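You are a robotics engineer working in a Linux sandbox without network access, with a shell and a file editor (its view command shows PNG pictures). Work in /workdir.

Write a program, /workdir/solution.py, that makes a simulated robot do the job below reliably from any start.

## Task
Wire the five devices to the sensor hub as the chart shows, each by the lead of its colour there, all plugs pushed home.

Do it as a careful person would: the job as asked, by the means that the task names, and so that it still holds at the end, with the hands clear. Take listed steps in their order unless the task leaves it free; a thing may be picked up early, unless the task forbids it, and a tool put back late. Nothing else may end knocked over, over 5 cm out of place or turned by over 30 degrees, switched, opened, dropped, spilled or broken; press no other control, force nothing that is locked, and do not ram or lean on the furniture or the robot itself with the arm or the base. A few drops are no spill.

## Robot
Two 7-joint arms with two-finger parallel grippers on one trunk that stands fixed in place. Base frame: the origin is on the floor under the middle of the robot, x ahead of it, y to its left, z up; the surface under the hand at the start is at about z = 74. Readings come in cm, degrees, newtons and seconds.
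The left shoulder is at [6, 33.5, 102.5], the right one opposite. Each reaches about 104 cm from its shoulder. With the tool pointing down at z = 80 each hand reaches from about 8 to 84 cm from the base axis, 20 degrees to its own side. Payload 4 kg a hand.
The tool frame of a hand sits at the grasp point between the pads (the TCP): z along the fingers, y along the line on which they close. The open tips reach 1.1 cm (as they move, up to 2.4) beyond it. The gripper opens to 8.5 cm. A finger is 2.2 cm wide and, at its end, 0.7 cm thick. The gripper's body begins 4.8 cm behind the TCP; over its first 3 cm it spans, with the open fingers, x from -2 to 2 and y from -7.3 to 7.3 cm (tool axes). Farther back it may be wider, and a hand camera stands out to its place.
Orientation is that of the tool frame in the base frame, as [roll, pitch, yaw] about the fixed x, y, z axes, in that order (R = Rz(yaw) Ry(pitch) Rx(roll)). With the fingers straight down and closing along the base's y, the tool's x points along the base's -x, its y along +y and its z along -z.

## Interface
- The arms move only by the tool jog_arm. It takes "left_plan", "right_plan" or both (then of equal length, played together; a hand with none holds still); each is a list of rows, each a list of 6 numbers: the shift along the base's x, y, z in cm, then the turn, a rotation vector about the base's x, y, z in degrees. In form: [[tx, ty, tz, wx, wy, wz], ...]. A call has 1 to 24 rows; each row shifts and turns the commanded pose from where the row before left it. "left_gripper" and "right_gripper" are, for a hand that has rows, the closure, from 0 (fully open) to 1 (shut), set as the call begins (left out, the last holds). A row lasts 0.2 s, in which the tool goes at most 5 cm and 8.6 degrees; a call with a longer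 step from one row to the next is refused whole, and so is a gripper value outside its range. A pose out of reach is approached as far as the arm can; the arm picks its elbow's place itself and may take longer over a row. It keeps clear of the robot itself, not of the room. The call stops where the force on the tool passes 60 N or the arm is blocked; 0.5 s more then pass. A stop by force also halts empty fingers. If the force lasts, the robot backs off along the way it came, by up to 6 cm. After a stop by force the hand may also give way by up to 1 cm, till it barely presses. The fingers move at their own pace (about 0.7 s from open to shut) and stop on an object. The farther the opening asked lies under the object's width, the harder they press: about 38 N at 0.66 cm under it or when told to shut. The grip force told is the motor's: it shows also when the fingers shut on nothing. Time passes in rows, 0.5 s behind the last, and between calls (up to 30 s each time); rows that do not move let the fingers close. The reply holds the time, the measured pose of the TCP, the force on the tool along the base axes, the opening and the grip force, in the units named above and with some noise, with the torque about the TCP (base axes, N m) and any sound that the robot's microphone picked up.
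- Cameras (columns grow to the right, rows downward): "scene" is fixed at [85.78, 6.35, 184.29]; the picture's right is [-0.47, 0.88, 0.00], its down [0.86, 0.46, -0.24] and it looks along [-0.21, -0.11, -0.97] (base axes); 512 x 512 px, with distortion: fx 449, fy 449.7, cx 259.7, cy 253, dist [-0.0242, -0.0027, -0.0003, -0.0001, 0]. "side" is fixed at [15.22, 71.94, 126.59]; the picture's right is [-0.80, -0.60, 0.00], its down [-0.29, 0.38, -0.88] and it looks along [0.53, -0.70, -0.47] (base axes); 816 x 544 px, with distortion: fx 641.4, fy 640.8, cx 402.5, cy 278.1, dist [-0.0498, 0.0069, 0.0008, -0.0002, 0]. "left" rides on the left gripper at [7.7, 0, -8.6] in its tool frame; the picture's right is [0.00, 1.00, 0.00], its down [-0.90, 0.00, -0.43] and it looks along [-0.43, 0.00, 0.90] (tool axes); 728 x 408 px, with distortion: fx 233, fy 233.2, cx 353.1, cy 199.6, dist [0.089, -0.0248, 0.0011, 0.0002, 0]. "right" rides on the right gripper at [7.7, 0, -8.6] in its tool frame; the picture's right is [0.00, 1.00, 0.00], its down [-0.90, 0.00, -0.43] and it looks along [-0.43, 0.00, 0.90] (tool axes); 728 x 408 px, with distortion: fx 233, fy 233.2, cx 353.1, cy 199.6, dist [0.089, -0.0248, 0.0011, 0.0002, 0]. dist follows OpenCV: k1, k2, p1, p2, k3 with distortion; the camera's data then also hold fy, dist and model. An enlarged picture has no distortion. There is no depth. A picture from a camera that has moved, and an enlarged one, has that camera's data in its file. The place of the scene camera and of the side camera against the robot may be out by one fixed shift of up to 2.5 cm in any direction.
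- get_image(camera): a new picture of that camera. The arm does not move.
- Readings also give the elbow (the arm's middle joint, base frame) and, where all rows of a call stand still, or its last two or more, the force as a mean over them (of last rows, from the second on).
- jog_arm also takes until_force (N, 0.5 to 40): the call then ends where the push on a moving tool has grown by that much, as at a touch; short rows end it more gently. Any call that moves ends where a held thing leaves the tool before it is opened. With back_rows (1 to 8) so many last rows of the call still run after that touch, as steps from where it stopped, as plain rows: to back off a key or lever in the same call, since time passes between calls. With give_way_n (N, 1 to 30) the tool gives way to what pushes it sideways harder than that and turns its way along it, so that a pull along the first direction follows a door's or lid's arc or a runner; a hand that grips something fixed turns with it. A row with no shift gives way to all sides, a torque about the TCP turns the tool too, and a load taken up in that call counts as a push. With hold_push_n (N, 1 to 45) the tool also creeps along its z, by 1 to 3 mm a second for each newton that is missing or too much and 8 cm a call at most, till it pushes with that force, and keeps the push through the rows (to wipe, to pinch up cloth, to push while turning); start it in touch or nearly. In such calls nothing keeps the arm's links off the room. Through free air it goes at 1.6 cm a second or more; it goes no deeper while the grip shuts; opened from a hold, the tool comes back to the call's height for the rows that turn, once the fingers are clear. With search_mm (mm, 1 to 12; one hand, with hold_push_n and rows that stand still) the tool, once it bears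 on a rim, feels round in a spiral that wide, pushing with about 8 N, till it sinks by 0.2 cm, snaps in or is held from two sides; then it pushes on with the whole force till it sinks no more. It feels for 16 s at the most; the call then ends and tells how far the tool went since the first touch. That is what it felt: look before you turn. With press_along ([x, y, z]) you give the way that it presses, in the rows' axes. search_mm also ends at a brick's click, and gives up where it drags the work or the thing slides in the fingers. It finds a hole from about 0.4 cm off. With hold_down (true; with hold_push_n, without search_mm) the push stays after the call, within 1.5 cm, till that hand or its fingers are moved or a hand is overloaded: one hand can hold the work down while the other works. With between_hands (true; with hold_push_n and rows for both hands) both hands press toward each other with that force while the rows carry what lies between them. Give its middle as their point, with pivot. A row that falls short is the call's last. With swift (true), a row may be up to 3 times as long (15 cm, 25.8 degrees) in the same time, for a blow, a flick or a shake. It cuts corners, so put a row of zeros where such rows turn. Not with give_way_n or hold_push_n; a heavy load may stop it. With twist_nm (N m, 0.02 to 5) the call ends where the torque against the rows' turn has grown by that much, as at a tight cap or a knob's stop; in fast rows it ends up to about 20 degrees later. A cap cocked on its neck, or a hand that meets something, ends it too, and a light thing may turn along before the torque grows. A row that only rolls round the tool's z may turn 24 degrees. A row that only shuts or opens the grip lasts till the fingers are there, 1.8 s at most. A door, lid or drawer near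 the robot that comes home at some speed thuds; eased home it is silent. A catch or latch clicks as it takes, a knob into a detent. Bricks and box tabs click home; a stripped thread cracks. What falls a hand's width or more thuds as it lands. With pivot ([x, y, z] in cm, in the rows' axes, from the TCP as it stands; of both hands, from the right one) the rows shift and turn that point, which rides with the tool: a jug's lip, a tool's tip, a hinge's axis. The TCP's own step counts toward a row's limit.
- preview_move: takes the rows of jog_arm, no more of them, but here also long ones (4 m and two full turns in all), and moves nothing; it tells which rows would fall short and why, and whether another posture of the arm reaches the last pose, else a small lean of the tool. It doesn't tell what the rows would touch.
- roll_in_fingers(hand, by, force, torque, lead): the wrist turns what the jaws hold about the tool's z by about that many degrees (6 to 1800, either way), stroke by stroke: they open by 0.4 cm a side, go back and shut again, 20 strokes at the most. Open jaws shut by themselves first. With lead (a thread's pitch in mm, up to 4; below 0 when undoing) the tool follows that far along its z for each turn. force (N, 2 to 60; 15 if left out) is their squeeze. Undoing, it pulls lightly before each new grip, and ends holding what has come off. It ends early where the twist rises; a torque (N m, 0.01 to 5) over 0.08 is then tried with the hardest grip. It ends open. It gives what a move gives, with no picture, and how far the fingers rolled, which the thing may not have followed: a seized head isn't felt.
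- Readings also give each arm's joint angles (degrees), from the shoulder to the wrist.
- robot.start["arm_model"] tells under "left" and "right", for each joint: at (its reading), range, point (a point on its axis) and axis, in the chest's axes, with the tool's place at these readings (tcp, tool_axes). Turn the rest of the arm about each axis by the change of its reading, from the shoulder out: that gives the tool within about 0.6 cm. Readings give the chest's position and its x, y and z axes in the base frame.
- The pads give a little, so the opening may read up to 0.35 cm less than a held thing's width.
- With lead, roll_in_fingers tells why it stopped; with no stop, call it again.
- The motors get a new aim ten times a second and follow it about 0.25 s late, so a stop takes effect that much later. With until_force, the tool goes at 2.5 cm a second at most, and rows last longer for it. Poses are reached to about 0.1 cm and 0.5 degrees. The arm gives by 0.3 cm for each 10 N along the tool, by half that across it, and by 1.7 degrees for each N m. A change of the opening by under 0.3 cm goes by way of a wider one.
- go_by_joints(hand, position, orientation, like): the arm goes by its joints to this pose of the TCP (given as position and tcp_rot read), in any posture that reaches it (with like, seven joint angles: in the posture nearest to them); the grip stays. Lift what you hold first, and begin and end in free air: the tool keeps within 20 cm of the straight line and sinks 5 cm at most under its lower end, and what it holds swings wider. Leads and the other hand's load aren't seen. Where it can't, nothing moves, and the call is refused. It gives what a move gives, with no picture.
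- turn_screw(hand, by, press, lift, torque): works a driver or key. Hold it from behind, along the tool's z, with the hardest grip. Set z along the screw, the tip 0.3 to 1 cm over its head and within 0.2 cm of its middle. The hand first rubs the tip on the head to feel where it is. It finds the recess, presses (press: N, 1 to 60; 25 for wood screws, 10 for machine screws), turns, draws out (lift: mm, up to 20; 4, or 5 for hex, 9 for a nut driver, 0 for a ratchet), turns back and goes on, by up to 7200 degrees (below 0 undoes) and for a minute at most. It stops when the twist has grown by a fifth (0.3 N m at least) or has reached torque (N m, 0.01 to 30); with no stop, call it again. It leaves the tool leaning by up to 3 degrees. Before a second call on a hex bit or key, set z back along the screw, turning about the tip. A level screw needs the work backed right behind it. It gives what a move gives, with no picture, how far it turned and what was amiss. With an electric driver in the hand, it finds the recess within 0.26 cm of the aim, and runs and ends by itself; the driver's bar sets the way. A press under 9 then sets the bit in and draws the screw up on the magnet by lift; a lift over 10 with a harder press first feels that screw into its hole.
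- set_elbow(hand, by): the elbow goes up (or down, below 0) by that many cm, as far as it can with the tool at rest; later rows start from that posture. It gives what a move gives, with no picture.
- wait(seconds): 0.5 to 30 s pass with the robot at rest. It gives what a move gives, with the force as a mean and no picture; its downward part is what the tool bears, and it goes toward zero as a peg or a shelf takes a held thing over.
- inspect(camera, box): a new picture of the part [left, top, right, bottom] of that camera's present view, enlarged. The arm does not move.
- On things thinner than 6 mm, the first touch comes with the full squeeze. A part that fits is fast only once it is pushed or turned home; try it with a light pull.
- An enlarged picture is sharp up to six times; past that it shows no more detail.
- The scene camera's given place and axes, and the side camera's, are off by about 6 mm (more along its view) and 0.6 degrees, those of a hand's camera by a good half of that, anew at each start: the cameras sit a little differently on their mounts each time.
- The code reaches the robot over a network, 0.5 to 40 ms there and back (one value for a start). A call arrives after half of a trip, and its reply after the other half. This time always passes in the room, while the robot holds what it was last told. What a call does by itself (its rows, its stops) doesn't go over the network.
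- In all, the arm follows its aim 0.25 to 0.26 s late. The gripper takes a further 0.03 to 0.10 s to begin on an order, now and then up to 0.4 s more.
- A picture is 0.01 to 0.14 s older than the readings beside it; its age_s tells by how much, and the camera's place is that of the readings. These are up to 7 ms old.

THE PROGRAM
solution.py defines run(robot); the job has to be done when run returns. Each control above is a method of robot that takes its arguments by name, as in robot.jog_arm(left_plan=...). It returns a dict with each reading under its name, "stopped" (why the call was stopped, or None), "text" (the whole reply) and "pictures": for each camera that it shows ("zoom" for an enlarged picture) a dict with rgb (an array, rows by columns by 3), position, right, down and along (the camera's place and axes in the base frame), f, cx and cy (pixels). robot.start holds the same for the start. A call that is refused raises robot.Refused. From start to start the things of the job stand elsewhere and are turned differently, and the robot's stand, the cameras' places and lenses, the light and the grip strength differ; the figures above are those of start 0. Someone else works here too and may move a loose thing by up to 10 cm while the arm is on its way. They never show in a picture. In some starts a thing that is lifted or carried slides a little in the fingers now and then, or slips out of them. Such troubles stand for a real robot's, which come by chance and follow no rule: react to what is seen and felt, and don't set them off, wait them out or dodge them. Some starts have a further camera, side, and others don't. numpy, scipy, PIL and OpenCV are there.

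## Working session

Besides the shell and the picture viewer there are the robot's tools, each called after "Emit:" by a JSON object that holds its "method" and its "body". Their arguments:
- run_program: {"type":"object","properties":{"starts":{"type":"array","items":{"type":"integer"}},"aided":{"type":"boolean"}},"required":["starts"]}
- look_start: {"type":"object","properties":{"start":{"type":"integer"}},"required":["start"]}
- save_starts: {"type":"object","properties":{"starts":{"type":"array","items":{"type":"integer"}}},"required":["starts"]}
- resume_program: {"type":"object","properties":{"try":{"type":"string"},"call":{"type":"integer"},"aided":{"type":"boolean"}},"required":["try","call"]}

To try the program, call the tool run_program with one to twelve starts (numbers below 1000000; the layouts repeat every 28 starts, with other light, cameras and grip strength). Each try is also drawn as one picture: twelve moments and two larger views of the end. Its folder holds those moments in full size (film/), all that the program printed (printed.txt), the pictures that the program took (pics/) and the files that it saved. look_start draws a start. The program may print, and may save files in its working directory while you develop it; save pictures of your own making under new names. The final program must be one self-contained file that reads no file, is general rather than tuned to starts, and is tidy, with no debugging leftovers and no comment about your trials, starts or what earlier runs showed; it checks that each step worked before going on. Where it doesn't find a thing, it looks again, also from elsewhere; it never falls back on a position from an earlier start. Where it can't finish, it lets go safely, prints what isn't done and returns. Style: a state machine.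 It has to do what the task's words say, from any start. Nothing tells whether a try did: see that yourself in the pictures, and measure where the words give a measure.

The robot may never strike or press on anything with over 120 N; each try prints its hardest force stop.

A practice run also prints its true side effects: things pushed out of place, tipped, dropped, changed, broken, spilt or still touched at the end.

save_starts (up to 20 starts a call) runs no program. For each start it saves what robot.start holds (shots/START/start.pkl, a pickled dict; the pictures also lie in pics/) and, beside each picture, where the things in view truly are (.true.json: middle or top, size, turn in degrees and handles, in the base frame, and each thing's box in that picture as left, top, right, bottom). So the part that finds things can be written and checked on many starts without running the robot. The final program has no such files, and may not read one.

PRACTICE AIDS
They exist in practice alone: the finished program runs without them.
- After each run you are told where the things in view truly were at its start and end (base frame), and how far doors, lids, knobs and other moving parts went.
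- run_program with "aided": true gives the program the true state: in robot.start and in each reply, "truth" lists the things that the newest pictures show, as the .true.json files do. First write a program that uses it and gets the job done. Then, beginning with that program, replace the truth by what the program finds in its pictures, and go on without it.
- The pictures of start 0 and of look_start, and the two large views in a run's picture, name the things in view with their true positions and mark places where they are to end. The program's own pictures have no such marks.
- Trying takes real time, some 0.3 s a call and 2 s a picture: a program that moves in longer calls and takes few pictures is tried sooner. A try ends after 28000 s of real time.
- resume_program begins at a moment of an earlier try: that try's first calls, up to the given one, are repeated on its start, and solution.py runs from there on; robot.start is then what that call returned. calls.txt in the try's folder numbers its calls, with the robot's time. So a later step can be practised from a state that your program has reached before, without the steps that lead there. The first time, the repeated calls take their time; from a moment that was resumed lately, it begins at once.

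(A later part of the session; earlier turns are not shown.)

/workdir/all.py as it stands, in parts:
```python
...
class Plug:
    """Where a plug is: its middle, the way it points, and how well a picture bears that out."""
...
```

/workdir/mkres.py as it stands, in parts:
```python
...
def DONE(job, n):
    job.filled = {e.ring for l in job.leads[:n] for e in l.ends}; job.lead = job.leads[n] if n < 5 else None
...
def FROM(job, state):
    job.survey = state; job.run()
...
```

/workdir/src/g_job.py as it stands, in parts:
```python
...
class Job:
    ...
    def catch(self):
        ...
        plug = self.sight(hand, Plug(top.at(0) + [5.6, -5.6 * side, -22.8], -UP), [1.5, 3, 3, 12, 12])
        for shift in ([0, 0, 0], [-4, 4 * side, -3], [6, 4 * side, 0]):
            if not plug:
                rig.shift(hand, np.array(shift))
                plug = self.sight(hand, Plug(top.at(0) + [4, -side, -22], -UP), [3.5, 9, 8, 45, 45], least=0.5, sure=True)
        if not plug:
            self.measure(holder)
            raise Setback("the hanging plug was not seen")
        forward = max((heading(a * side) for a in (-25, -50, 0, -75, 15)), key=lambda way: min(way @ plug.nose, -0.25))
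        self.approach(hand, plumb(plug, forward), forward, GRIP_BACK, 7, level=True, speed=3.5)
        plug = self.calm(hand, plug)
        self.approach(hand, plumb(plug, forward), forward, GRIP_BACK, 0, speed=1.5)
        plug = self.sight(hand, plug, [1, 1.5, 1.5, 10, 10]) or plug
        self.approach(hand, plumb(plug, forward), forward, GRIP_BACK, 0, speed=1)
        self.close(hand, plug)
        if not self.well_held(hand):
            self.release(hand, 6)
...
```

```bash
cd /workdir; sed -n 290,545p src/g_job.py; cat spy.py faults.py mkres.py lg.sh
```

```text
        self.rig.heard("pop")
        for lead, end in unseen:
            print(f"check: a plug of row {lead.row + 1} " + ("has come out" if end in empty else "snapped in but is hidden"))
        return self.choose if (lost or self.lead) and self.checks < 8 else None

    def recover(self):
        """Find out what the hands still hold and draw them clear of the board."""
        rig = self.rig
        rig.call("wait", seconds=0.5)
        for hand in SIDE:
            if not self.holds(hand) and (hand in self.grips or rig.opening(hand) < 2.4):
                self.release(hand, np.clip(rig.opening(hand) + 1, 2.8, 8.5))
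        for hand in SIDE:
            try:
                self.withdraw(hand)
            except Setback:
                rig.travel(hand, np.array([52, rig.pose(hand)[0][1] + 8 * SIDE[hand], 106]), aim(0, 20))
        if self.leads:
            return self.choose
        return self.survey if self.setbacks < 5 else None

    # ------------------------------------------------------------ seeing

    def sight(self, hand, guess, reach, side=None, least=0.45, sure=False, lead=None):
        """The lead's plug near a guess, or None; sure also rules out the other leads' colours."""
        row, (colours, paper) = (lead or self.lead).row, self.colours[hand]
        view = self.rig.zoom(hand, [guess.at(0), guess.at(PLUG_END)], 1.2 + max(reach[:2]) + reach[3] / 70)
        if not view:
            return None
        side = np.cross(guess.nose, guess.middle - view.position) if side is None else side
        plug = fit_plug(view, colours[row], paper, guess, reach, side)
        return plug if plug.score >= least and (not sure or likeliest_colour(view, plug, colours, paper) == row) else None

    def candidates(self):
        """Where each hand's camera shows something like the lead's plug, the most promising first."""
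        board, found = self.board, []
        for hand, side in SIDE.items():
            view, (colours, paper) = self.rig.look(hand), self.colours[hand]
            points = grid(board.at(TABLE_EDGE_X + 25, 28 * side, 0.75 - HUB_HEIGHT), *board.axes.T[:2], 50, 64, 0.2)
            for plug in glimpses(view, colours[self.lead.row], paper, points):
                back = view.position - plug.middle
                ray = plug.middle + np.arange(8, -0.1, -0.25)[:, None] * back / back[2]
                plug.middle = ray[np.argmax(ray[:, 2] < board.top(ray, [PLATE, *BLOCKS], 0) + 0.8)]
                distance = np.linalg.norm(plug.middle[:2] - [SHOULDER[0], side * SHOULDER[1]])
                doubts = [(ray[:, 2] < np.maximum(board.top(ray, BLOCKS, 0.5), self.chart.top(ray))).any(),
                          0.6 * (view.project(plug.middle)[1] > view.centre[1] + 0.1 * view.fy),
                          0.5 * sum(np.linalg.norm(plug.middle - place) < 3 for place in self.lead.tried),
                          max(distance - 58, 0) / 15]
                found += [(sum(doubts) - np.log(plug.score), hand, plug)] if distance < 74 else []
        return [entry[1:] for entry in sorted(found, key=lambda entry: entry[0])]

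    def settled(self, plug, hand):
        """The plug moved along the line of sight on to what it lies on, unless it is clearly above that."""
        ray = plug.middle - self.rig.camera(hand).position
        above = plug.middle[2] - self.board.top(plug.middle, [PLATE, *BLOCKS], -0.3) - 0.75
        if above > 0.6 + 0.025 * np.linalg.norm(ray):
            return plug
        nose = plug.nose * LEVEL if abs(plug.nose[2]) < 0.12 else plug.nose
        return Plug(plug.middle - above * ray / ray[2], nose, plug.score)

    def lying(self, hand, guess, reach):
        plug = self.sight(hand, guess, [reach, reach, reach, 35, 20], least=0.5, sure=True)
        if not plug:
            raise Setback("the plug is not where it was seen")
        return self.settled(plug, hand)

    def calm(self, hand, plug):
        """The hanging plug, once it has stopped swinging."""
        last = None
        for _ in range(8):
            seen = self.sight(hand, plug, [1.5, 2.5, 3, 18, 18])
            if seen and last and np.linalg.norm(seen.middle - last.middle) < 0.4:
                return seen.halfway(last)
            if last or not seen:
                self.rig.call("wait", seconds=2.4)
            last, plug = seen, plug.halfway(seen or plug)
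        raise Setback("the hanging plug did not come to rest")

    def measure(self, hand):
        """How the plug sits in the fingers now; None if it is not seen there."""
        if not self.holds(hand):
            raise Setback(f"the plug has left the {hand} hand")
        pose = self.rig.pose(hand)
        guess, closing = self.grips[hand].carried(*pose), pose[1][:, 1]
        plug = self.sight(hand, guess, [0.8, 0.3, 1, 3, 10], closing, least=0.42)
        if not plug or plug.score < 0.57:
            plug = self.sight(hand, guess, [2.5, 0.3, 3, 3, 40], closing, least=plug.score if plug else 0.45) or plug
        if plug:
            self.grips[hand] = plug.gripped(*pose)
        return plug and self.grips[hand]

    def seated(self, end):
        return Plug(self.board.rings[end.ring] + (PLUG_END / 2 - HOME_DEPTH) * UP, -UP)

    def is_empty(self, hand, end):
        ring = self.board.rings[end.ring]
        view = self.rig.zoom(hand, ring, 2.5)
        return bool(view) and spot_hole(view, ring, 0.3) is not None

    # ------------------------------------------------------------ handling

    def open_ends(self, lead):
        return [end for end in lead.ends if end.ring not in self.filled]

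    def worn_out(self, lead):
        return lead.setbacks >= self.SETBACKS_PER_LEAD or self.setbacks >= self.SETBACKS_IN_ALL

    def holds(self, hand):
        return hand in self.grips and 1.25 < self.rig.opening(hand) < 1.9

    def close(self, hand, plug):
        self.rig.grip(hand, 0)
        self.grips[hand] = plug.gripped(*self.rig.pose(hand))
        if not self.holds(hand):
            raise Setback(f"the {hand} hand missed the plug")

    def release(self, hand, gap=PICK_GAP):
        self.grips.pop(hand, None)
        self.picker = None if self.picker == hand else self.picker
        self.rig.grip(hand, gap)

    def rest(self, hand):
        self.rig.reach({hand: (self.board.at(2, 30 * SIDE[hand], 24), aim(25 * SIDE[hand], 0))})

    def withdraw(self, hand):
        """Draw a hand up from the board, and an empty one also back from the other hand."""
        rig = self.rig
        position, axes = rig.pose(hand)
        if hand in self.grips:
            if position[2] < 94:
                rig.shift(hand, (20 if self.picker else 5) * UP, speed=2.5)
        elif position[2] < 98 or np.linalg.norm(position - rig.pose(OTHER[hand])[0]) < 8:
            rig.shift(hand, -5 * axes[:, 2], speed=2.5)
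            rig.shift(hand, max(99 - rig.pose(hand)[0][2], 0) * UP)

    def room(self, plug):
        """How far a lying plug has to be pushed aside for the fingers to get round it; None if that is no help."""
        position, axes = collar_grip(plug)
        standing = [(x - 1, x + 1, y, 1, z + 6) for x, y, z in RINGS[sorted(self.filled)]]

        def clear(shift):
            corners = position + shift + GRIPPER @ axes.T
            below = np.maximum(self.board.top(corners, [PLATE, *BLOCKS, *standing], 0.3), self.chart.top(corners))
            return (corners[:, 2] > below - 0.15).all() and corners[:, 1].min() > self.rig.wall + 0.5

        shifts = (0, 0.6, -0.6, 1.2, -1.2, 1.8, -1.8, 2.4, -2.4) if clear(0.7 * UP) else ()
        return next((aside for aside in shifts if clear(aside * axes[:, 1])), None)

    def nudge(self, hand, plug, aside):
        """Push a plug away from the plate's edge with one finger, which stays just above the plate."""
        position, axes = collar_grip(plug, 0.7)
        self.rig.move({hand: (position - 1.4 * plug.nose, axes)}, speed=0.5, touch=8)
        self.rig.shift(hand, (aside + 1.4 * np.sign(aside)) * axes[:, 1], speed=0.5, touch=10)
        self.rig.shift(hand, 2 * UP)
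        return Plug(plug.middle + (aside + 0.5 * np.sign(aside)) * axes[:, 1], plug.nose)

    def lower(self, hand, position, axes):
        """Lower the fingers to a pose just over the bench; gives by how much something keeps them above it."""
        self.rig.move({hand: (position + 1.6 * UP, axes)}, speed=1.5)
        if not self.rig.move({hand: (position, axes)}, speed=0.4, touch=8):
            self.rig.shift(hand, 0.15 * UP)
        return self.rig.pose(hand)[0][2] - position[2]

    def plough(self, hand, plug):
        """Run the open fingers along a plug from its front, which pushes away what lies beside it."""
        (position, axes), ahead = collar_grip(plug), plug.nose * LEVEL
        self.rig.move({hand: collar_grip(plug, 3)})
        self.rig.shift(hand, 4 * ahead)
        self.lower(hand, position + 4 * ahead, axes)
        self.rig.shift(hand, -6.5 * ahead, speed=0.5, touch=12)
        self.rig.shift(hand, 2.5 * UP)

    def aloft(self, hand):
        """The pose beside the board in which a lead that is held by the collar hangs free."""
        side, (x, y, _) = SIDE[hand], self.board.origin
        return np.array([max(x - 2, 50), y + 30 * side, 119]), turn([-20 * side, 0, 0]) @ aim(180, 0)

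    def station(self, giver):
        """Where the plug is handed over, the way that the taker faces, and that of the giver's fingers."""
        level = aim(-85 * SIDE[giver], 70)
        forward = SIDE[giver] * level[:, 1]
        nose = np.cos(np.radians(20)) * level[:, 0] - np.sin(np.radians(20)) * forward
        tip = np.array([47, 0.7 * self.board.origin[1] + 0.75, 118])
        return Plug(tip - PLUG_END / 2 * nose, nose), forward, level[:, 2]

    def holding(self, hand, plug, closing):
        """The tool's pose that brings the held plug to a place, with the fingers closing along a direction."""
        held = self.grips[hand]
        axes = tool_axes(plug.nose, closing) @ tool_axes(held.nose, np.array([0, 1, 0])).T
        return plug.middle - axes @ held.middle, axes

    @staticmethod
    def pass_back(held):
        """How far behind its tip the taker can grip a plug that is held by the collar; None if nowhere."""
        if not held or abs(held.nose[2]) > 0.45:
            return None
        back = max((1.1 - held.at(0)[0]) / abs(held.nose[0]) + 3.05, PASS_BACK)
        return back if back < 6.1 else None

    def approach(self, hand, plug, forward, back, distance, level=False, **options):
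        """Bring the open fingers within a distance of their place on a plug, along themselves or square to it."""
        position, axes = leaning_grip(plug, forward, back)
        way = square_to(forward, plug.nose) if level else axes[:, 2]
        self.rig.move({hand: (position - distance * way, axes)}, **options)

    def hover(self, end, height, aside=0.0, **options):
        """Bring the held plug's tip over its socket, or so far towards its open side."""
        middle = self.board.rings[end.ring] + (height + PLUG_END / 2) * UP + aside * heading(end.open_side)
        self.rig.move({end.hand: self.holding(end.hand, Plug(middle, -UP), heading(end.azimuth + 90))}, **options)

    def depth(self, end):
        return self.board.rings[end.ring, 2] - self.grips[end.hand].carried(*self.rig.pose(end.hand)).at(0)[2]

    def insert(self, end):
        """Put the plug into its socket, feeling for the hole if it meets the rim, and push until it snaps.

        The plug comes in from the side, so that a cable over the socket is pushed away and not pinched.
        """
        for attempt, aside in enumerate((3, -3, 3, -3)):
            self.hover(end, 2.5, aside, speed=3)
            if not self.well_held(end.hand):
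                return False
            self.hover(end, 0.4, aside, speed=1)
            if attempt:
                self.hover(end, 0.3, -0.8 * aside, speed=1)
            self.hover(end, 0.6, speed=1)
            if not self.well_held(end.hand):
                return False
            self.hover(end, 0.3, speed=1)
            self.rig.heard("snap")
            if self.push(end, 10) < ENTERED:
                self.push(end, 10, search_mm=4 + attempt)
            if self.depth(end) > ENTERED and self.push(end, 20) > 0.9 and self.rig.heard("snap"):
                return True
            self.rig.shift(end.hand, 5 * UP, speed=0.7)
        return False

    def well_held(self, hand):
        held = self.measure(hand)
        return bool(held) and 0.3 < held.nose[0] < 0.82 and held.at(0) @ held.nose > 4

    def push(self, end, force, **options):
        """Press the held plug down with a force; gives its depth in the socket."""
        self.rig.call("jog_arm", **{end.hand + "_plan": [[0] * 6] * 6}, hold_push_n=force, press_along=[0, 0, -1], **options)
        if not self.holds(end.hand):
            raise Setback("the plug has left the fingers")
        return self.depth(end)


def run(robot):
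    Job(robot).run()


# ---------------------------------------------------------------- development wrapper
import pickle, sys, time, traceback
LOG = []; OUT = open('log.txt', 'w'); np.set_printoptions(suppress=True, precision=2, linewidth=200)
def say(*a): print(*a, file=OUT, flush=True)
def where():
    f = sys._getframe(); out = []
    while f:
        if isinstance(f.f_locals.get('self'), Job) and f.f_code.co_name not in ('run', '<lambda>', '<dictcomp>', '<listcomp>', '<genexpr>', 'wrapped'): out.append(f.f_code.co_name if out and 0 else '%s:%d' % (f.f_code.co_name, f.f_lineno))
        f = f.f_back
    return '>'.join(out[::-1][:2])
class Spy:
    def __init__(s, r): s.r = r; s.start = r.start; s.Refused = r.Refused; s.n = 0; s.truth = None; s.t = r.start['t']
    def __getattr__(s, name):
        def f(**k):
            try: r = getattr(s.r, name)(**k)
            except s.Refused as e: s.n += 1; say(s.n, 'REFUSED', name, where(), e); raise
            s.n += 1; s.t = r.get('t', s.t)
            if name in ('get_image', 'inspect'):
                T = r.get('truth'); s.truth = T['things'] if isinstance(T, dict) else T
                pic = dict(list(r['pictures'].values())[0]); pic['jpg'] = cv2.imencode('.jpg', pic.pop('rgb')[..., ::-1], [1, 97, cv2.IMWRITE_JPEG_SAMPLING_FACTOR, cv2.IMWRITE_JPEG_SAMPLING_FACTOR_444])[1]
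                LOG.append(dict(n=s.n, tag=where(), cam=k['camera'], pic=pic, truth=s.truth, last={k: v for k, v in r.items() if k not in ('pictures', 'truth', 'text', 'arm_model')}))
                if len(LOG) == 1: say('picture reply keys', list(r))
            else:
                extra = [l for l in r['text'].splitlines() if l.startswith('heard')]
                say('%d %s %.1f %s' % (s.n, name[:3], r['t'], where()), *['%s %s op %.2f q %s ey %.0f F %s' % (h[0].upper(), r[h + '_position'], r[h + '_opening'], [round(x) for x in r[h + '_joint angles']], r[h + '_elbow'][1], [round(x) for x in r[h + '_wrist_force']]) for h in SIDE if h + '_plan' in k or k.get('hand') == h], (r['stopped'] or '')[:260 if 'search_mm' in k else 90], *extra)
            return r
        return f
NAMES = ['grey', 'black', 'yellow', 'green', 'orange']
def run(robot):
    spy = Spy(robot); job = Job(spy); real_fit = fit_plug
    def fit(view, colour, paper, guess, reach, side):
        t0 = time.process_time(); plug = real_fit(view, colour, paper, guess, reach, side)
        hand = LOG[-1]['cam']; row = int(np.argmin(np.abs(job.colours[hand][0] - colour).sum(1))); err = ''
        P = [np.array(t['centre']) for t in spy.truth or [] if t['name'] == NAMES[row] + ' plug']
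        if P: err = 'err %s' % min((plug.middle - p for p in P), key=np.linalg.norm)
        LOG[-1].update(row=row, guess=(guess.middle, guess.nose), reach=reach, side=side, fit=(plug.middle, plug.nose, plug.score), correction=job.rig.correction[hand], colours=job.colours[hand])
        say('  %d fit %s %s %s score %.2f col %s at %s nose %s moved %s %s cpu %.1f' % (spy.n, where(), hand[0], NAMES[row], plug.score, NAMES[likeliest_colour(view, plug, job.colours[hand][0], paper)], plug.middle, plug.nose, plug.middle - guess.middle, err, time.process_time() - t0))
        return plug
    globals()['fit_plug'] = fit
    def wrap(name):
        inner = getattr(job, name)
        def wrapped(*a, **k):
            r = inner(*a, **k)
            if name == 'measure' and r: say('    held tip %s nose %s' % (r.at(0), r.nose))
            if name == 'survey': say('BOARD', job.board.origin, job.board.yaw, job.rig.correction, job.chart.place, [(l.row, l.y, l.port) for l in job.leads], job.colours)
            if name == 'room': say('    room', r)
            if name == 'depth': say('    depth %.2f' % r)
            if name == 'candidates': say('    candidates', [(h[0], g.middle[:2].round().tolist()) for h, g in r[:8]])
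            return r
        wrapped.__name__ = name; setattr(job, name, wrapped)
    for name in ('measure', 'survey', 'room', 'depth', 'candidates'): wrap(name)
    import builtins
    globals()['print'] = lambda *a, **k: (builtins.print(*a, **k), None) if k else (builtins.print('%d %.0f' % (spy.n, spy.t), *a), say('!!!', *a))
    try:
        if 'PREP' in globals(): PREP(job, spy)
        job.run()
    except Exception:
        print(traceback.format_exc()[-900:])
    print('end: filled', len(job.filled), 'setbacks', job.setbacks)
    pickle.dump(LOG, open('log.pkl', 'wb'))


def PREP(job, spy):
    seed = int(round(abs(spy.start['left_position'][0] * 100) + abs(spy.start['right_position'][1] * 100)))
    rng = np.random.default_rng(seed)
    kinds = list(rng.permutation(['lift', rng.choice(['dev', 'port']), rng.choice(['late', 'late', 'lay', 'aloft', 'lay2']), '', '']))
    print('faults', [str(k) for k in kinds]); done = set()
    def due(kind):
        i = job.leads.index(job.lead)
        if kinds[i] == kind and i not in done: done.add(i); return True
    def drop(hand): job.rig.grip(hand, 3.2); job.rig.call('wait', seconds=1); job.rig.grip(hand, 0)
    measure, plug_in, pass_back, pick = job.measure, job.plug_in, job.pass_back, job.pick
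    def pick2():
        r = pick()
        if due('lift'): drop(job.picker); raise Setback('fault: dropped')
        return r
    def measure2(hand):
        if job.picker and abs(job.rig.pose(hand)[0][1] - job.board.origin[1]) > 20 and due('aloft'): drop(hand)
        return measure(hand)
    def plug_in2():
        device, port = job.lead.ends
        if len(job.grips) == 2:
            if due('dev'): drop(device.hand)
            elif due('port'): drop(port.hand); raise Setback('fault: dropped')
            elif due('lay2'): return job.lay_down
        elif due('late'): drop(port.hand)
        return plug_in()
    def pass_back2(held):
        return None if abs(job.rig.pose(job.picker)[0][1] - job.board.origin[1]) < 20 and due('lay') else pass_back(held)
    plug_in2.__name__ = 'plug_in'; pick2.__name__ = 'pick'
    job.measure, job.plug_in, job.pass_back, job.pick = measure2, plug_in2, pass_back2, pick2
"""python mkres.py RUN CALL file.py : solution.py = src + spy + restored job state at CALL + file.py (defines GO(job, spy))"""
import sys,base64,zlib,re
from data import *
run,call=sys.argv[1],int(sys.argv[2]); k=int(run.split('start')[1])
S=pickle.load(open('shots/%d/start.pkl'%k,'rb'))
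S={a:b for a,b in S.items() if a not in('truth','text')}; S['pictures']={h:dict(S['pictures'][h],rgb=np.zeros_like(S['pictures'][h]['rgb'])) for h in SIDE}
txt=open('runs/%s/log.txt'%run).read(); i=txt.index('BOARD'); line=txt[i:]; line=line[:line.index('}\n',line.index('[(')) +1]
m=re.match(r'BOARD \[(.*?)\] (\S+) (\{.*?\}) \[(.*?)\] (\[\(.*?\)\]) (\{.*\})',line,re.S); env=dict(array=np.array,np=np)
L=log(run); cor={g['cam']:g['correction'] for g in L if 'correction' in g}
st=dict(start=S,origin=[float(v) for v in m[1].split()],yaw=float(m[2]),correction={**eval(m[3],env),**cor},place=np.array([float(v) for v in m[4].split()]),leads=eval(m[5],env),colours=eval(m[6],env),call=call)
blob=base64.b64encode(zlib.compress(pickle.dumps(st))).decode()
src=''.join(open(f).read() for f in sorted(glob.glob('src/*.py')))+open('spy.py').read()
src=src.replace('spy = Spy(robot); job = Job(spy)','spy = Spy(robot); job = RESTORE(spy)').replace("        job.run()\n    except Exception","        GO(job, spy)\n    except Exception")
src+='''
def RESTORE(spy):
    import base64, zlib
    st = pickle.loads(zlib.decompress(base64.b64decode(%r))); now = spy.start; spy.start = st['start']; job = Job(spy); spy.n = st['call']; rig = job.rig
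    rig.state = {**rig.state, **now}; rig.correction = st['correction']; job.board = Board(st['origin'], st['yaw']); rig.wall = job.board.at(0, WALL_Y, 0)[1]
    job.chart = Chart.__new__(Chart); job.chart.place = st['place']; job.colours = st['colours']
    job.leads = [Lead(row, int(round((20 - y) / 10)), port, job.board) for row, y, port in st['leads']]
    rig.call('wait', seconds=0.5)
    return job
def DONE(job, n):
    job.filled = {e.ring for l in job.leads[:n] for e in l.ends}; job.lead = job.leads[n] if n < 5 else None
def HELD(job, hand, tip, nose):
    nose = unit(nose); job.grips[hand] = Plug(np.array(tip) - PLUG_END / 2 * nose, nose)
def FROM(job, state):
    job.survey = state; job.run()
def SHOT(job, cam, point, margin=5):
    if cam in SIDE: return job.rig.zoom(cam, point, margin)
    v = View(job.rig.call('get_image', camera=cam)['pictures'][cam]); p = v.project(np.array(point)); pad = margin * v.fx / v.depth(np.array(point))
    job.rig.call('inspect', camera=cam, box=[int(a) for a in (*(p - pad), *(p + pad))])
'''%blob+open(sys.argv[3]).read()
open('solution.py','w').write(src)
#!/bin/bash
# lg.sh RUN from to [width]
awk -v a="$2" -v b="$3" '{n=$1+0} n>=a&&n<=b{p=1} n>b{p=0} p' runs/$1/log.txt | sed 's/>sight:[0-9]*//; s/ cpu.*//; s/ q \[.*\] ey [-0-9]*//; s/  */ /g' | cut -c1-${4:-170}
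```

```bash
cd /workdir; sed -i 's/for a in (-25, -50, 0, -75, 15))/for a in (-25, -50, 0, -75))/' src/g_job.py; ./lg.sh 025_start18 195 240 200; ls shots | tr '\n' ' '; cat r1.py
```

```text
 195 fit seek:905 l black score 0.38 col black at [54.68 4.46 79.93] nose [ 0.04 -0.98 -0.18] moved [-0.81 -0.49 1.46] err [-13.02 42.46 5.23]
 196 fit seek:905 l black score 0.46 col black at [58.05 10.14 78.5 ] nose [-0.39 0.85 0.34] moved [-0.66 0.53 0.04] err [-9.65 48.14 3.8 ]
197 jog 304.1 seek:902 L [63.53, 32.88, 104.38] op 8.53 F [0, 1, 0] 
 candidates [('r', [67.0, -38.0]), ('r', [69.0, -10.0]), ('r', [60.0, -30.0]), ('l', [70.0, 8.0]), ('r', [67.0, -9.0]), ('r', [67.0, -10.0]), ('r', [69.0, -7.0]), ('r', [67.0, -20.0])]
 200 fit seek:905 r black score 0.74 col black at [ 68.05 -38.18 73.9 ] nose [-0.91 -0.38 -0.14] moved [ 0.66 -0.21 -0.82] err [ 0.35 -0.18 -0.8 ]
 room 0
201 jog 309.4 pick:917>rest:1204 L [59.92, 32.51, 102.25] op 8.53 F [-1, 0, 0] 
202 jog 310.6 pick:918 R [63.76, -27.52, 104.43] op 3.28 F [0, 0, 0] 
203 go_ 316.3 pick:919 R [61.99, -38.58, 100.98] op 3.28 F [0, 1, 1] 
204 jog 317.9 pick:920 R [65.72, -38.58, 85.34] op 3.28 F [0, 0, 0] 
 205 fit pick:921>lying:1141 r black score 0.68 col black at [ 67.82 -38.1 74.8 ] nose [-0.95 -0.31 -0.02] moved [ 0.07 -0.26 0.08] err [ 0.12 -0.1 0.1 ]
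206 jog 320.2 pick:923 R [66.35, -38.68, 79.38] op 3.28 F [0, 0, 0] 
 207 fit pick:924>lying:1141 r black score 0.68 col black at [ 67.83 -38.09 74.81] nose [-0.95 -0.31 -0.02] moved [0.03 0.02 0.09] err [ 0.13 -0.09 0.11]
 room 0
208 jog 322.2 pick:931 R [66.32, -38.55, 78.22] op 3.28 F [1, 0, 0] 
209 jog 323.9 pick:932 R [66.28, -38.59, 76.51] op 3.28 F [1, 0, 0] 
210 jog 325.1 pick:934>close:1193 R [66.3, -38.61, 76.57] op 1.74 F [0, 1, 0] 
211 jog 327.2 pick:937 R [71.04, -30.85, 98.41] op 1.74 F [0, 0, 0] 
212 jog 328.2 R [71.04, -30.87, 98.43] op 3.17 F [0, 1, 0] heard: thud
213 wai 329.7 
214 jog 330.8 R [71.04, -30.87, 98.43] op 0.00 F [1, 0, 0] 
!!! pick: fault: dropped
215 wai 331.8 recover:1088 
216 jog 332.7 recover:1091>release:1201 R [71.04, -30.87, 98.43] op 2.77 F [0, -1, 0] 
217 jog 337.1 seek:902 L [59.82, 32.73, 102.18] op 8.53 F [1, 0, 0] 
 candidates [('r', [60.0, -31.0]), ('r', [56.0, -4.0]), ('r', [57.0, -8.0]), ('l', [56.0, 9.0]), ('r', [57.0, 0.0]), ('r', [70.0, -57.0]), ('r', [70.0, -54.0]), ('r', [66.0, -9.0])]
 220 fit seek:905 r black score 0.70 col black at [ 60.08 -31.58 74.86] nose [-0.96 -0.26 -0.04] moved [ 0.09 -0.61 0.14] err [-0.02 0.12 0.16]
 room 0
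221 jog 342.0 pick:917>rest:1204 L [59.85, 32.64, 102.27] op 8.53 F [0, 1, 0] 
222 jog 343.4 pick:918 R [59.78, -27.51, 102.43] op 3.26 F [0, 0, -1] 
223 go_ 351.0 pick:919 R [58.52, -32.01, 101.03] op 3.26 F [0, 0, 0] 
224 jog 352.6 pick:920 R [58.41, -32.13, 85.42] op 3.26 F [-1, 0, 0] 
 225 fit pick:921>lying:1141 r black score 0.69 col black at [ 60.24 -31.86 74.71] nose [-0.97 -0.25 -0.01] moved [ 0.13 -0.25 -0.01] err [ 0.14 -0.16 0.01]
226 jog 354.8 pick:923 R [58.8, -32.28, 79.61] op 3.26 F [-1, 0, 0] 
 227 fit pick:924>lying:1141 r black score 0.71 col black at [ 60.17 -31.85 74.58] nose [-0.97 -0.25 0. ] moved [-0.07 0. -0.13] err [ 0.07 -0.15 -0.12]
 room 0
228 jog 356.9 pick:931 R [58.64, -32.21, 78.07] op 3.26 F [-1, 0, -1] 
229 jog 358.1 pick:932 R [58.69, -32.23, 77.84] op 3.26 F [0, 0, 1] stopped in row 3 (right hand): the force on the tool changed by as much as was asked; the 
230 jog 359.0 pick:933 R [58.56, -32.24, 77.95] op 3.26 F [0, 0, 0] 
231 jog 360.2 pick:934>close:1193 R [58.56, -32.25, 77.96] op 0.00 F [1, 0, -1] 
!!! pick: the right hand missed the plug
232 wai 361.2 recover:1088 
233 jog 362.3 recover:1091>release:1201 R [58.56, -32.25, 77.95] op 2.80 F [0, 1, 0] 
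234 jog 363.6 recover:1094>withdraw:1214 R [58.49, -32.23, 82.9] op 2.80 F [-1, 0, 0] 
235 jog 365.2 recover:1094>withdraw:1215 R [58.53, -32.25, 99.2] op 2.80 F [0, -1, -1] 
236 jog 369.5 seek:902 L [59.85, 32.63, 102.24] op 8.53 F [1, 0, 0] 
 candidates [('r', [60.0, -31.0]), ('r', [69.0, -57.0]), ('r', [56.0, -4.0]), ('r', [57.0, -8.0]), ('r', [69.0, -52.0]), ('r', [57.0, 0.0]), ('l', [56.0, 9.0]), ('r', [69.0, -53.0])]
 239 fit seek:905 r black score 0.70 col black at [ 60.08 -31.57 74.9 ] nose [-0.96 -0.26 -0.04] moved [ 0.08 -0.59 0.18] err [-0.02 0.13 0.2 ]
 room 0
240 jog 375.0 pick:917>rest:1204 L [59.84, 32.63, 102.25] op 8.53 F [0, -1, 0] 
0 1 10 11 12 13 14 15 16 17 18 19 2 20 21 22 23 24 25 26 27 3 39 4 42 44 47 5 6 7 8 9 def GO(job, spy):
    DONE(job, 1); HELD(job, 'right', [2.31, 0, 4.21], [.62, 0, .78]); HELD(job, 'left', [2.4, 0, 5], [.57, 0, .82]); rig = job.rig
    end = job.lead.ends[0]; ring = job.board.rings[8].copy()
    def tryit(tag):
        job.hover(end, 0.3, speed=1); rig.heard('snap')
        d = [job.push(end, 6)]
        if d[0] < ENTERED: d.append(job.push(end, 10, search_mm=4))
        if job.depth(end) > ENTERED: d.append(job.push(end, 20))
        snap = rig.heard('snap'); rig.zoom('right', ring, 3)
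        T = [t for t in spy.truth if t['name'] == 'green plug' and abs(t['centre'][1] + 2.5) < 2][0]
        print(tag, np.round(d, 2), snap, T['centre'], T['tilt'])
        rig.shift('right', 5 * UP, speed=0.7); job.measure('right'); SHOT(job, 'side', ring, 9)
    tryit('plain')
    for az, far in ((-50, 0), (-50, 3.5), (130, 3.5), (0, 3.5), (180, 3.5)):
        way = heading(az); job.hover(end, 4); rig.shift('right', -2.5 * way); rig.shift('right', -3.85 * UP, speed=1)
        rig.shift('right', (2.5 + far) * way, speed=1); SHOT(job, 'side', ring, 9)
        job.hover(end, 0.15, speed=1); rig.zoom('right', ring, 4)
        tryit((az, far))
```

```bash
cd /workdir; cat > r2.py <<'E'
def GO(job, spy):
    DONE(job, 2); job.leads = job.leads[:3]
    job.target = 'right', Plug([60.08, -31.58, 74.86], [-0.96, -0.26, -0.04])
    job.hand_over = lambda: None
    FROM(job, job.pick)
E
python3 mkres.py 025_start18 220 r2.py; grep -n "^22[01] \|^220\|^221" runs/025_start18/calls.txt | head; grep BOARD -A3 runs/025_start18/log.txt | cut -c1-400
```

```text
220:220 339.2 s inspect
221:221 342.0 s jog_arm
BOARD [57.81  2.63 78.27] -0.022305781824363487 {'left': array([-0.26, -0.29,  0.39,  0.15,  0.11,  0.19]), 'right': array([ 0.3 ,  0.  , -0.33, -0.35, -0.02, -0.14])} [ 92.73   7.59  87.64 -12.72] [(2, np.float64(0.0), np.int64(4)), (3, np.float64(-10.0), np.int64(1)), (1, np.float64(10.0), np.int64(0)), (0, np.float64(20.0), np.int64(2)), (4, np.float64(-20.0), np.int64(3))] {'left': (array([[12
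       [ 45.,  44.,  44.],
       [203., 167.,  33.],
       [ 52., 127.,  69.],
```

Emit:
{"method": "resume_program", "body": {"try": "025_start18", "call": 220, "aided": true}}

```text
start 18: the program ran to its end; ended at 380 s after 24 calls; force stops 0; side effects: none; picture: runs/026_start18/film.png
truly, at the start (base frame, cm): grey lead middle [77.2, -25.9, 74.3]; grey plug middle [60.2, -29.9, 74.7], turned -154.0 degrees; grey plug middle [94.1, -21.9, 74.7], turned -151.0 degrees; black lead middle [84.2, -32.5, 74.3]; black plug middle [67.7, -38.0, 74.7], turned -148.0 degrees; black plug middle [100.7, -27.0, 74.7], turned -148.0 degrees; yellow lead middle [74.3, 36.5, 74.3]; yellow plug middle [56.9, 35.7, 74.7], turned -165.0 degrees; yellow plug middle [91.7, 37.2, 74.7], turned -156.0 degrees; green lead middle [68.5, -31.7, 74.3]; green plug middle [52.2, -37.9, 74.7], turned -146.0 degrees; green plug middle [84.8, -25.6, 74.7], turned -146.0 degrees; orange lead middle [77.7, 43.2, 74.3]; orange plug middle [60.3, 41.4, 74.7], turned -162.0 degrees; orange plug middle [95.0, 45.0, 74.7], turned -152.0 degrees
truly, at the end (base frame, cm): grey lead middle [81.8, -24.4, 74.3]; grey plug middle [64.9, -28.4, 74.7], turned 126.0 degrees; black lead middle [68.9, -26.6, 74.6]; black plug middle [51.6, -28.6, 74.7], turned -77.0 degrees; black plug middle [86.3, -24.7, 74.8], turned 96.0 degrees; yellow lead middle [63.8, -4.7, 85.7]; yellow plug middle [57.9, -5.9, 79.8], turned -80.0 degrees; yellow plug middle [67.9, 2.5, 80.6], turned -37.0 degrees; green lead middle [65.2, 2.4, 85.0]; green plug middle [57.9, 6.7, 79.8], turned 81.0 degrees; green plug middle [67.9, -7.5, 81.2], turned 7.0 degrees; orange lead middle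 [77.7, 43.2, 74.3]; orange plug middle [60.3, 41.4, 74.7], turned -162.0 degrees; orange plug middle [95.0, 45.0, 74.7], turned -152.0 degrees; parts bin middle [98.5, -49.5, 80.2], turned -90.0 degrees
244 380 Not done: the lead of the chart's row 2, to port 1, is not home.
244 380 end: filled 4 setbacks 0
```

```bash
cd /workdir; ./lg.sh 026_start18 220 250 200; ls runs/026_start18/pics | tail -5
```

```text
221 wai 343.8 
222 jog 344.8 pick:919>rest:1202 L [59.86, 32.62, 102.33] op 8.52 F [1, -1, 0] 
223 jog 345.9 pick:920 R [59.75, -27.5, 102.42] op 3.27 F [0, 1, 0] 
224 go_ 353.6 pick:921 R [58.42, -32.0, 101.03] op 3.27 F [0, 0, 0] 
225 jog 355.1 pick:922 R [58.33, -32.1, 85.55] op 3.27 F [0, 0, 0] 
picture reply keys ['stopped', 'text', '2.54 times; it has an f, cx and cy of its own', 'truth', 'pictures']
 226 fit pick:923>lying:1141 r black score 0.69 col black at [ 61.05 -31.77 74.75] nose [-0.95 -0.3 -0.02] moved [ 0.97 -0.19 -0.11] err [ 0.15 -0.17 0.05]
227 jog 357.6 pick:925 R [59.63, -32.24, 79.54] op 3.27 F [1, 0, 1] 
 228 fit pick:926>lying:1141 r black score 0.65 col black at [ 61.05 -31.74 74.66] nose [-0.95 -0.3 -0. ] moved [ 0.01 0.03 -0.06] err [ 0.15 -0.14 -0.04]
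 room 0
229 jog 359.7 pick:932>lower:1238 R [59.56, -32.21, 78.14] op 3.27 F [-1, 0, 0] 
230 jog 360.9 pick:932>lower:1239 R [59.42, -32.29, 77.83] op 3.27 F [0, 0, 2] stopped in row 4 (right hand): the force on the tool changed by as much as was asked; the 
231 jog 362.0 pick:932>lower:1240 R [59.42, -32.25, 77.93] op 3.27 F [0, 0, 0] 
232 jog 362.9 pick:933>plough:1246 R [59.47, -32.17, 79.56] op 3.27 F [0, 0, 0] 
233 jog 363.9 pick:933>plough:1247 R [55.78, -33.34, 79.63] op 3.27 F [0, 0, 0] 
234 jog 365.0 pick:933>plough:1248 R [55.59, -33.48, 78.09] op 3.27 F [0, 0, 0] 
235 jog 366.5 pick:933>plough:1248 R [55.71, -33.43, 76.52] op 3.27 F [1, 0, 1] 
236 jog 370.1 pick:933>plough:1249 R [61.81, -31.45, 76.49] op 3.27 F [0, 0, -1] 
237 jog 371.0 pick:933>plough:1250 R [61.85, -31.5, 78.92] op 3.27 F [0, 0, -1] 
238 jog 371.9 pick:925 R [59.5, -32.12, 79.5] op 3.27 F [-1, 0, 0] 
 239 fit pick:926>lying:1141 r black score 0.66 col black at [ 61.09 -31.73 74.8 ] nose [-0.95 -0.3 -0.02] moved [0.01 0.01 0.08] err [ 0.19 -0.13 0.1 ]
 room 0
240 jog 374.1 pick:932>lower:1238 R [59.43, -32.3, 78.1] op 3.27 F [0, 0, -1] 
241 jog 375.6 pick:932>lower:1239 R [59.61, -32.35, 76.54] op 3.27 F [-1, 0, 1] 
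242 jog 376.5 pick:935>close:1191 R [59.61, -32.35, 76.55] op 1.76 F [1, 0, 0] 
243 jog 378.7 pick:938 R [64.21, -30.59, 98.46] op 1.76 F [0, 0, 0] 
244 jog 379.6 report:844>release:1199 R [64.22, -30.64, 98.5] op 3.20 F [0, 0, 0] heard: thud
!!! Not done: the lead of the chart's row 2, to port 1, is not home.
!!! end: filled 4 setbacks 0
262_zoom.png
264_zoom.json
264_zoom.png
276_zoom.json
276_zoom.png
```

View /workdir/runs/026_start18/film.png

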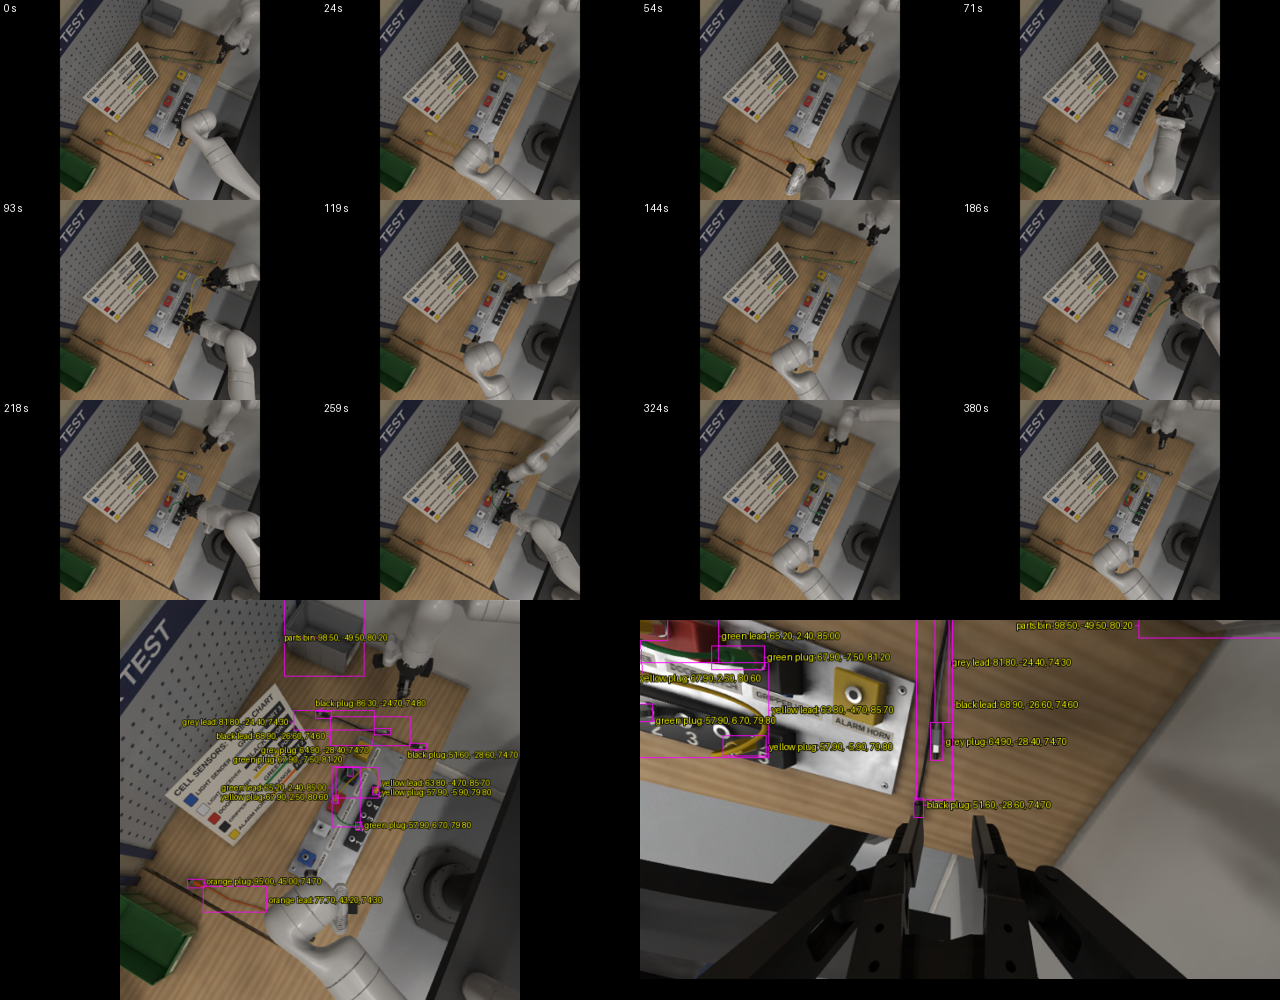

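```bash
cd /workdir; cat src/*.py spy.py > solution.py; python3 -c "import solution"; timeout 500 python3 mock2.py 0 5 2>&1 | tail -5
```

```text
0 [53. -3.] t 530 elb 3 go 17 l-speed=-90.9(plug_in:1018) r-speed=-126.8(seek:904) wall=2.5(pick:921) arms=7.9(catch:998) travelz=19.8(plug_in:1011) cable=12.2(catch:979) 
5 [58.  2.] t 546 elb 5 go 18 wall=0.6(survey:865) arms=7.9(catch:998) travelz=21.0(catch:979) l-speed=-90.3(seek:904) r-speed=-78.3(plug_in:1007) cable=12.2(catch:979) nudge=-1.2(pick:931) lj6=5.3(plug_in:1011) 
```

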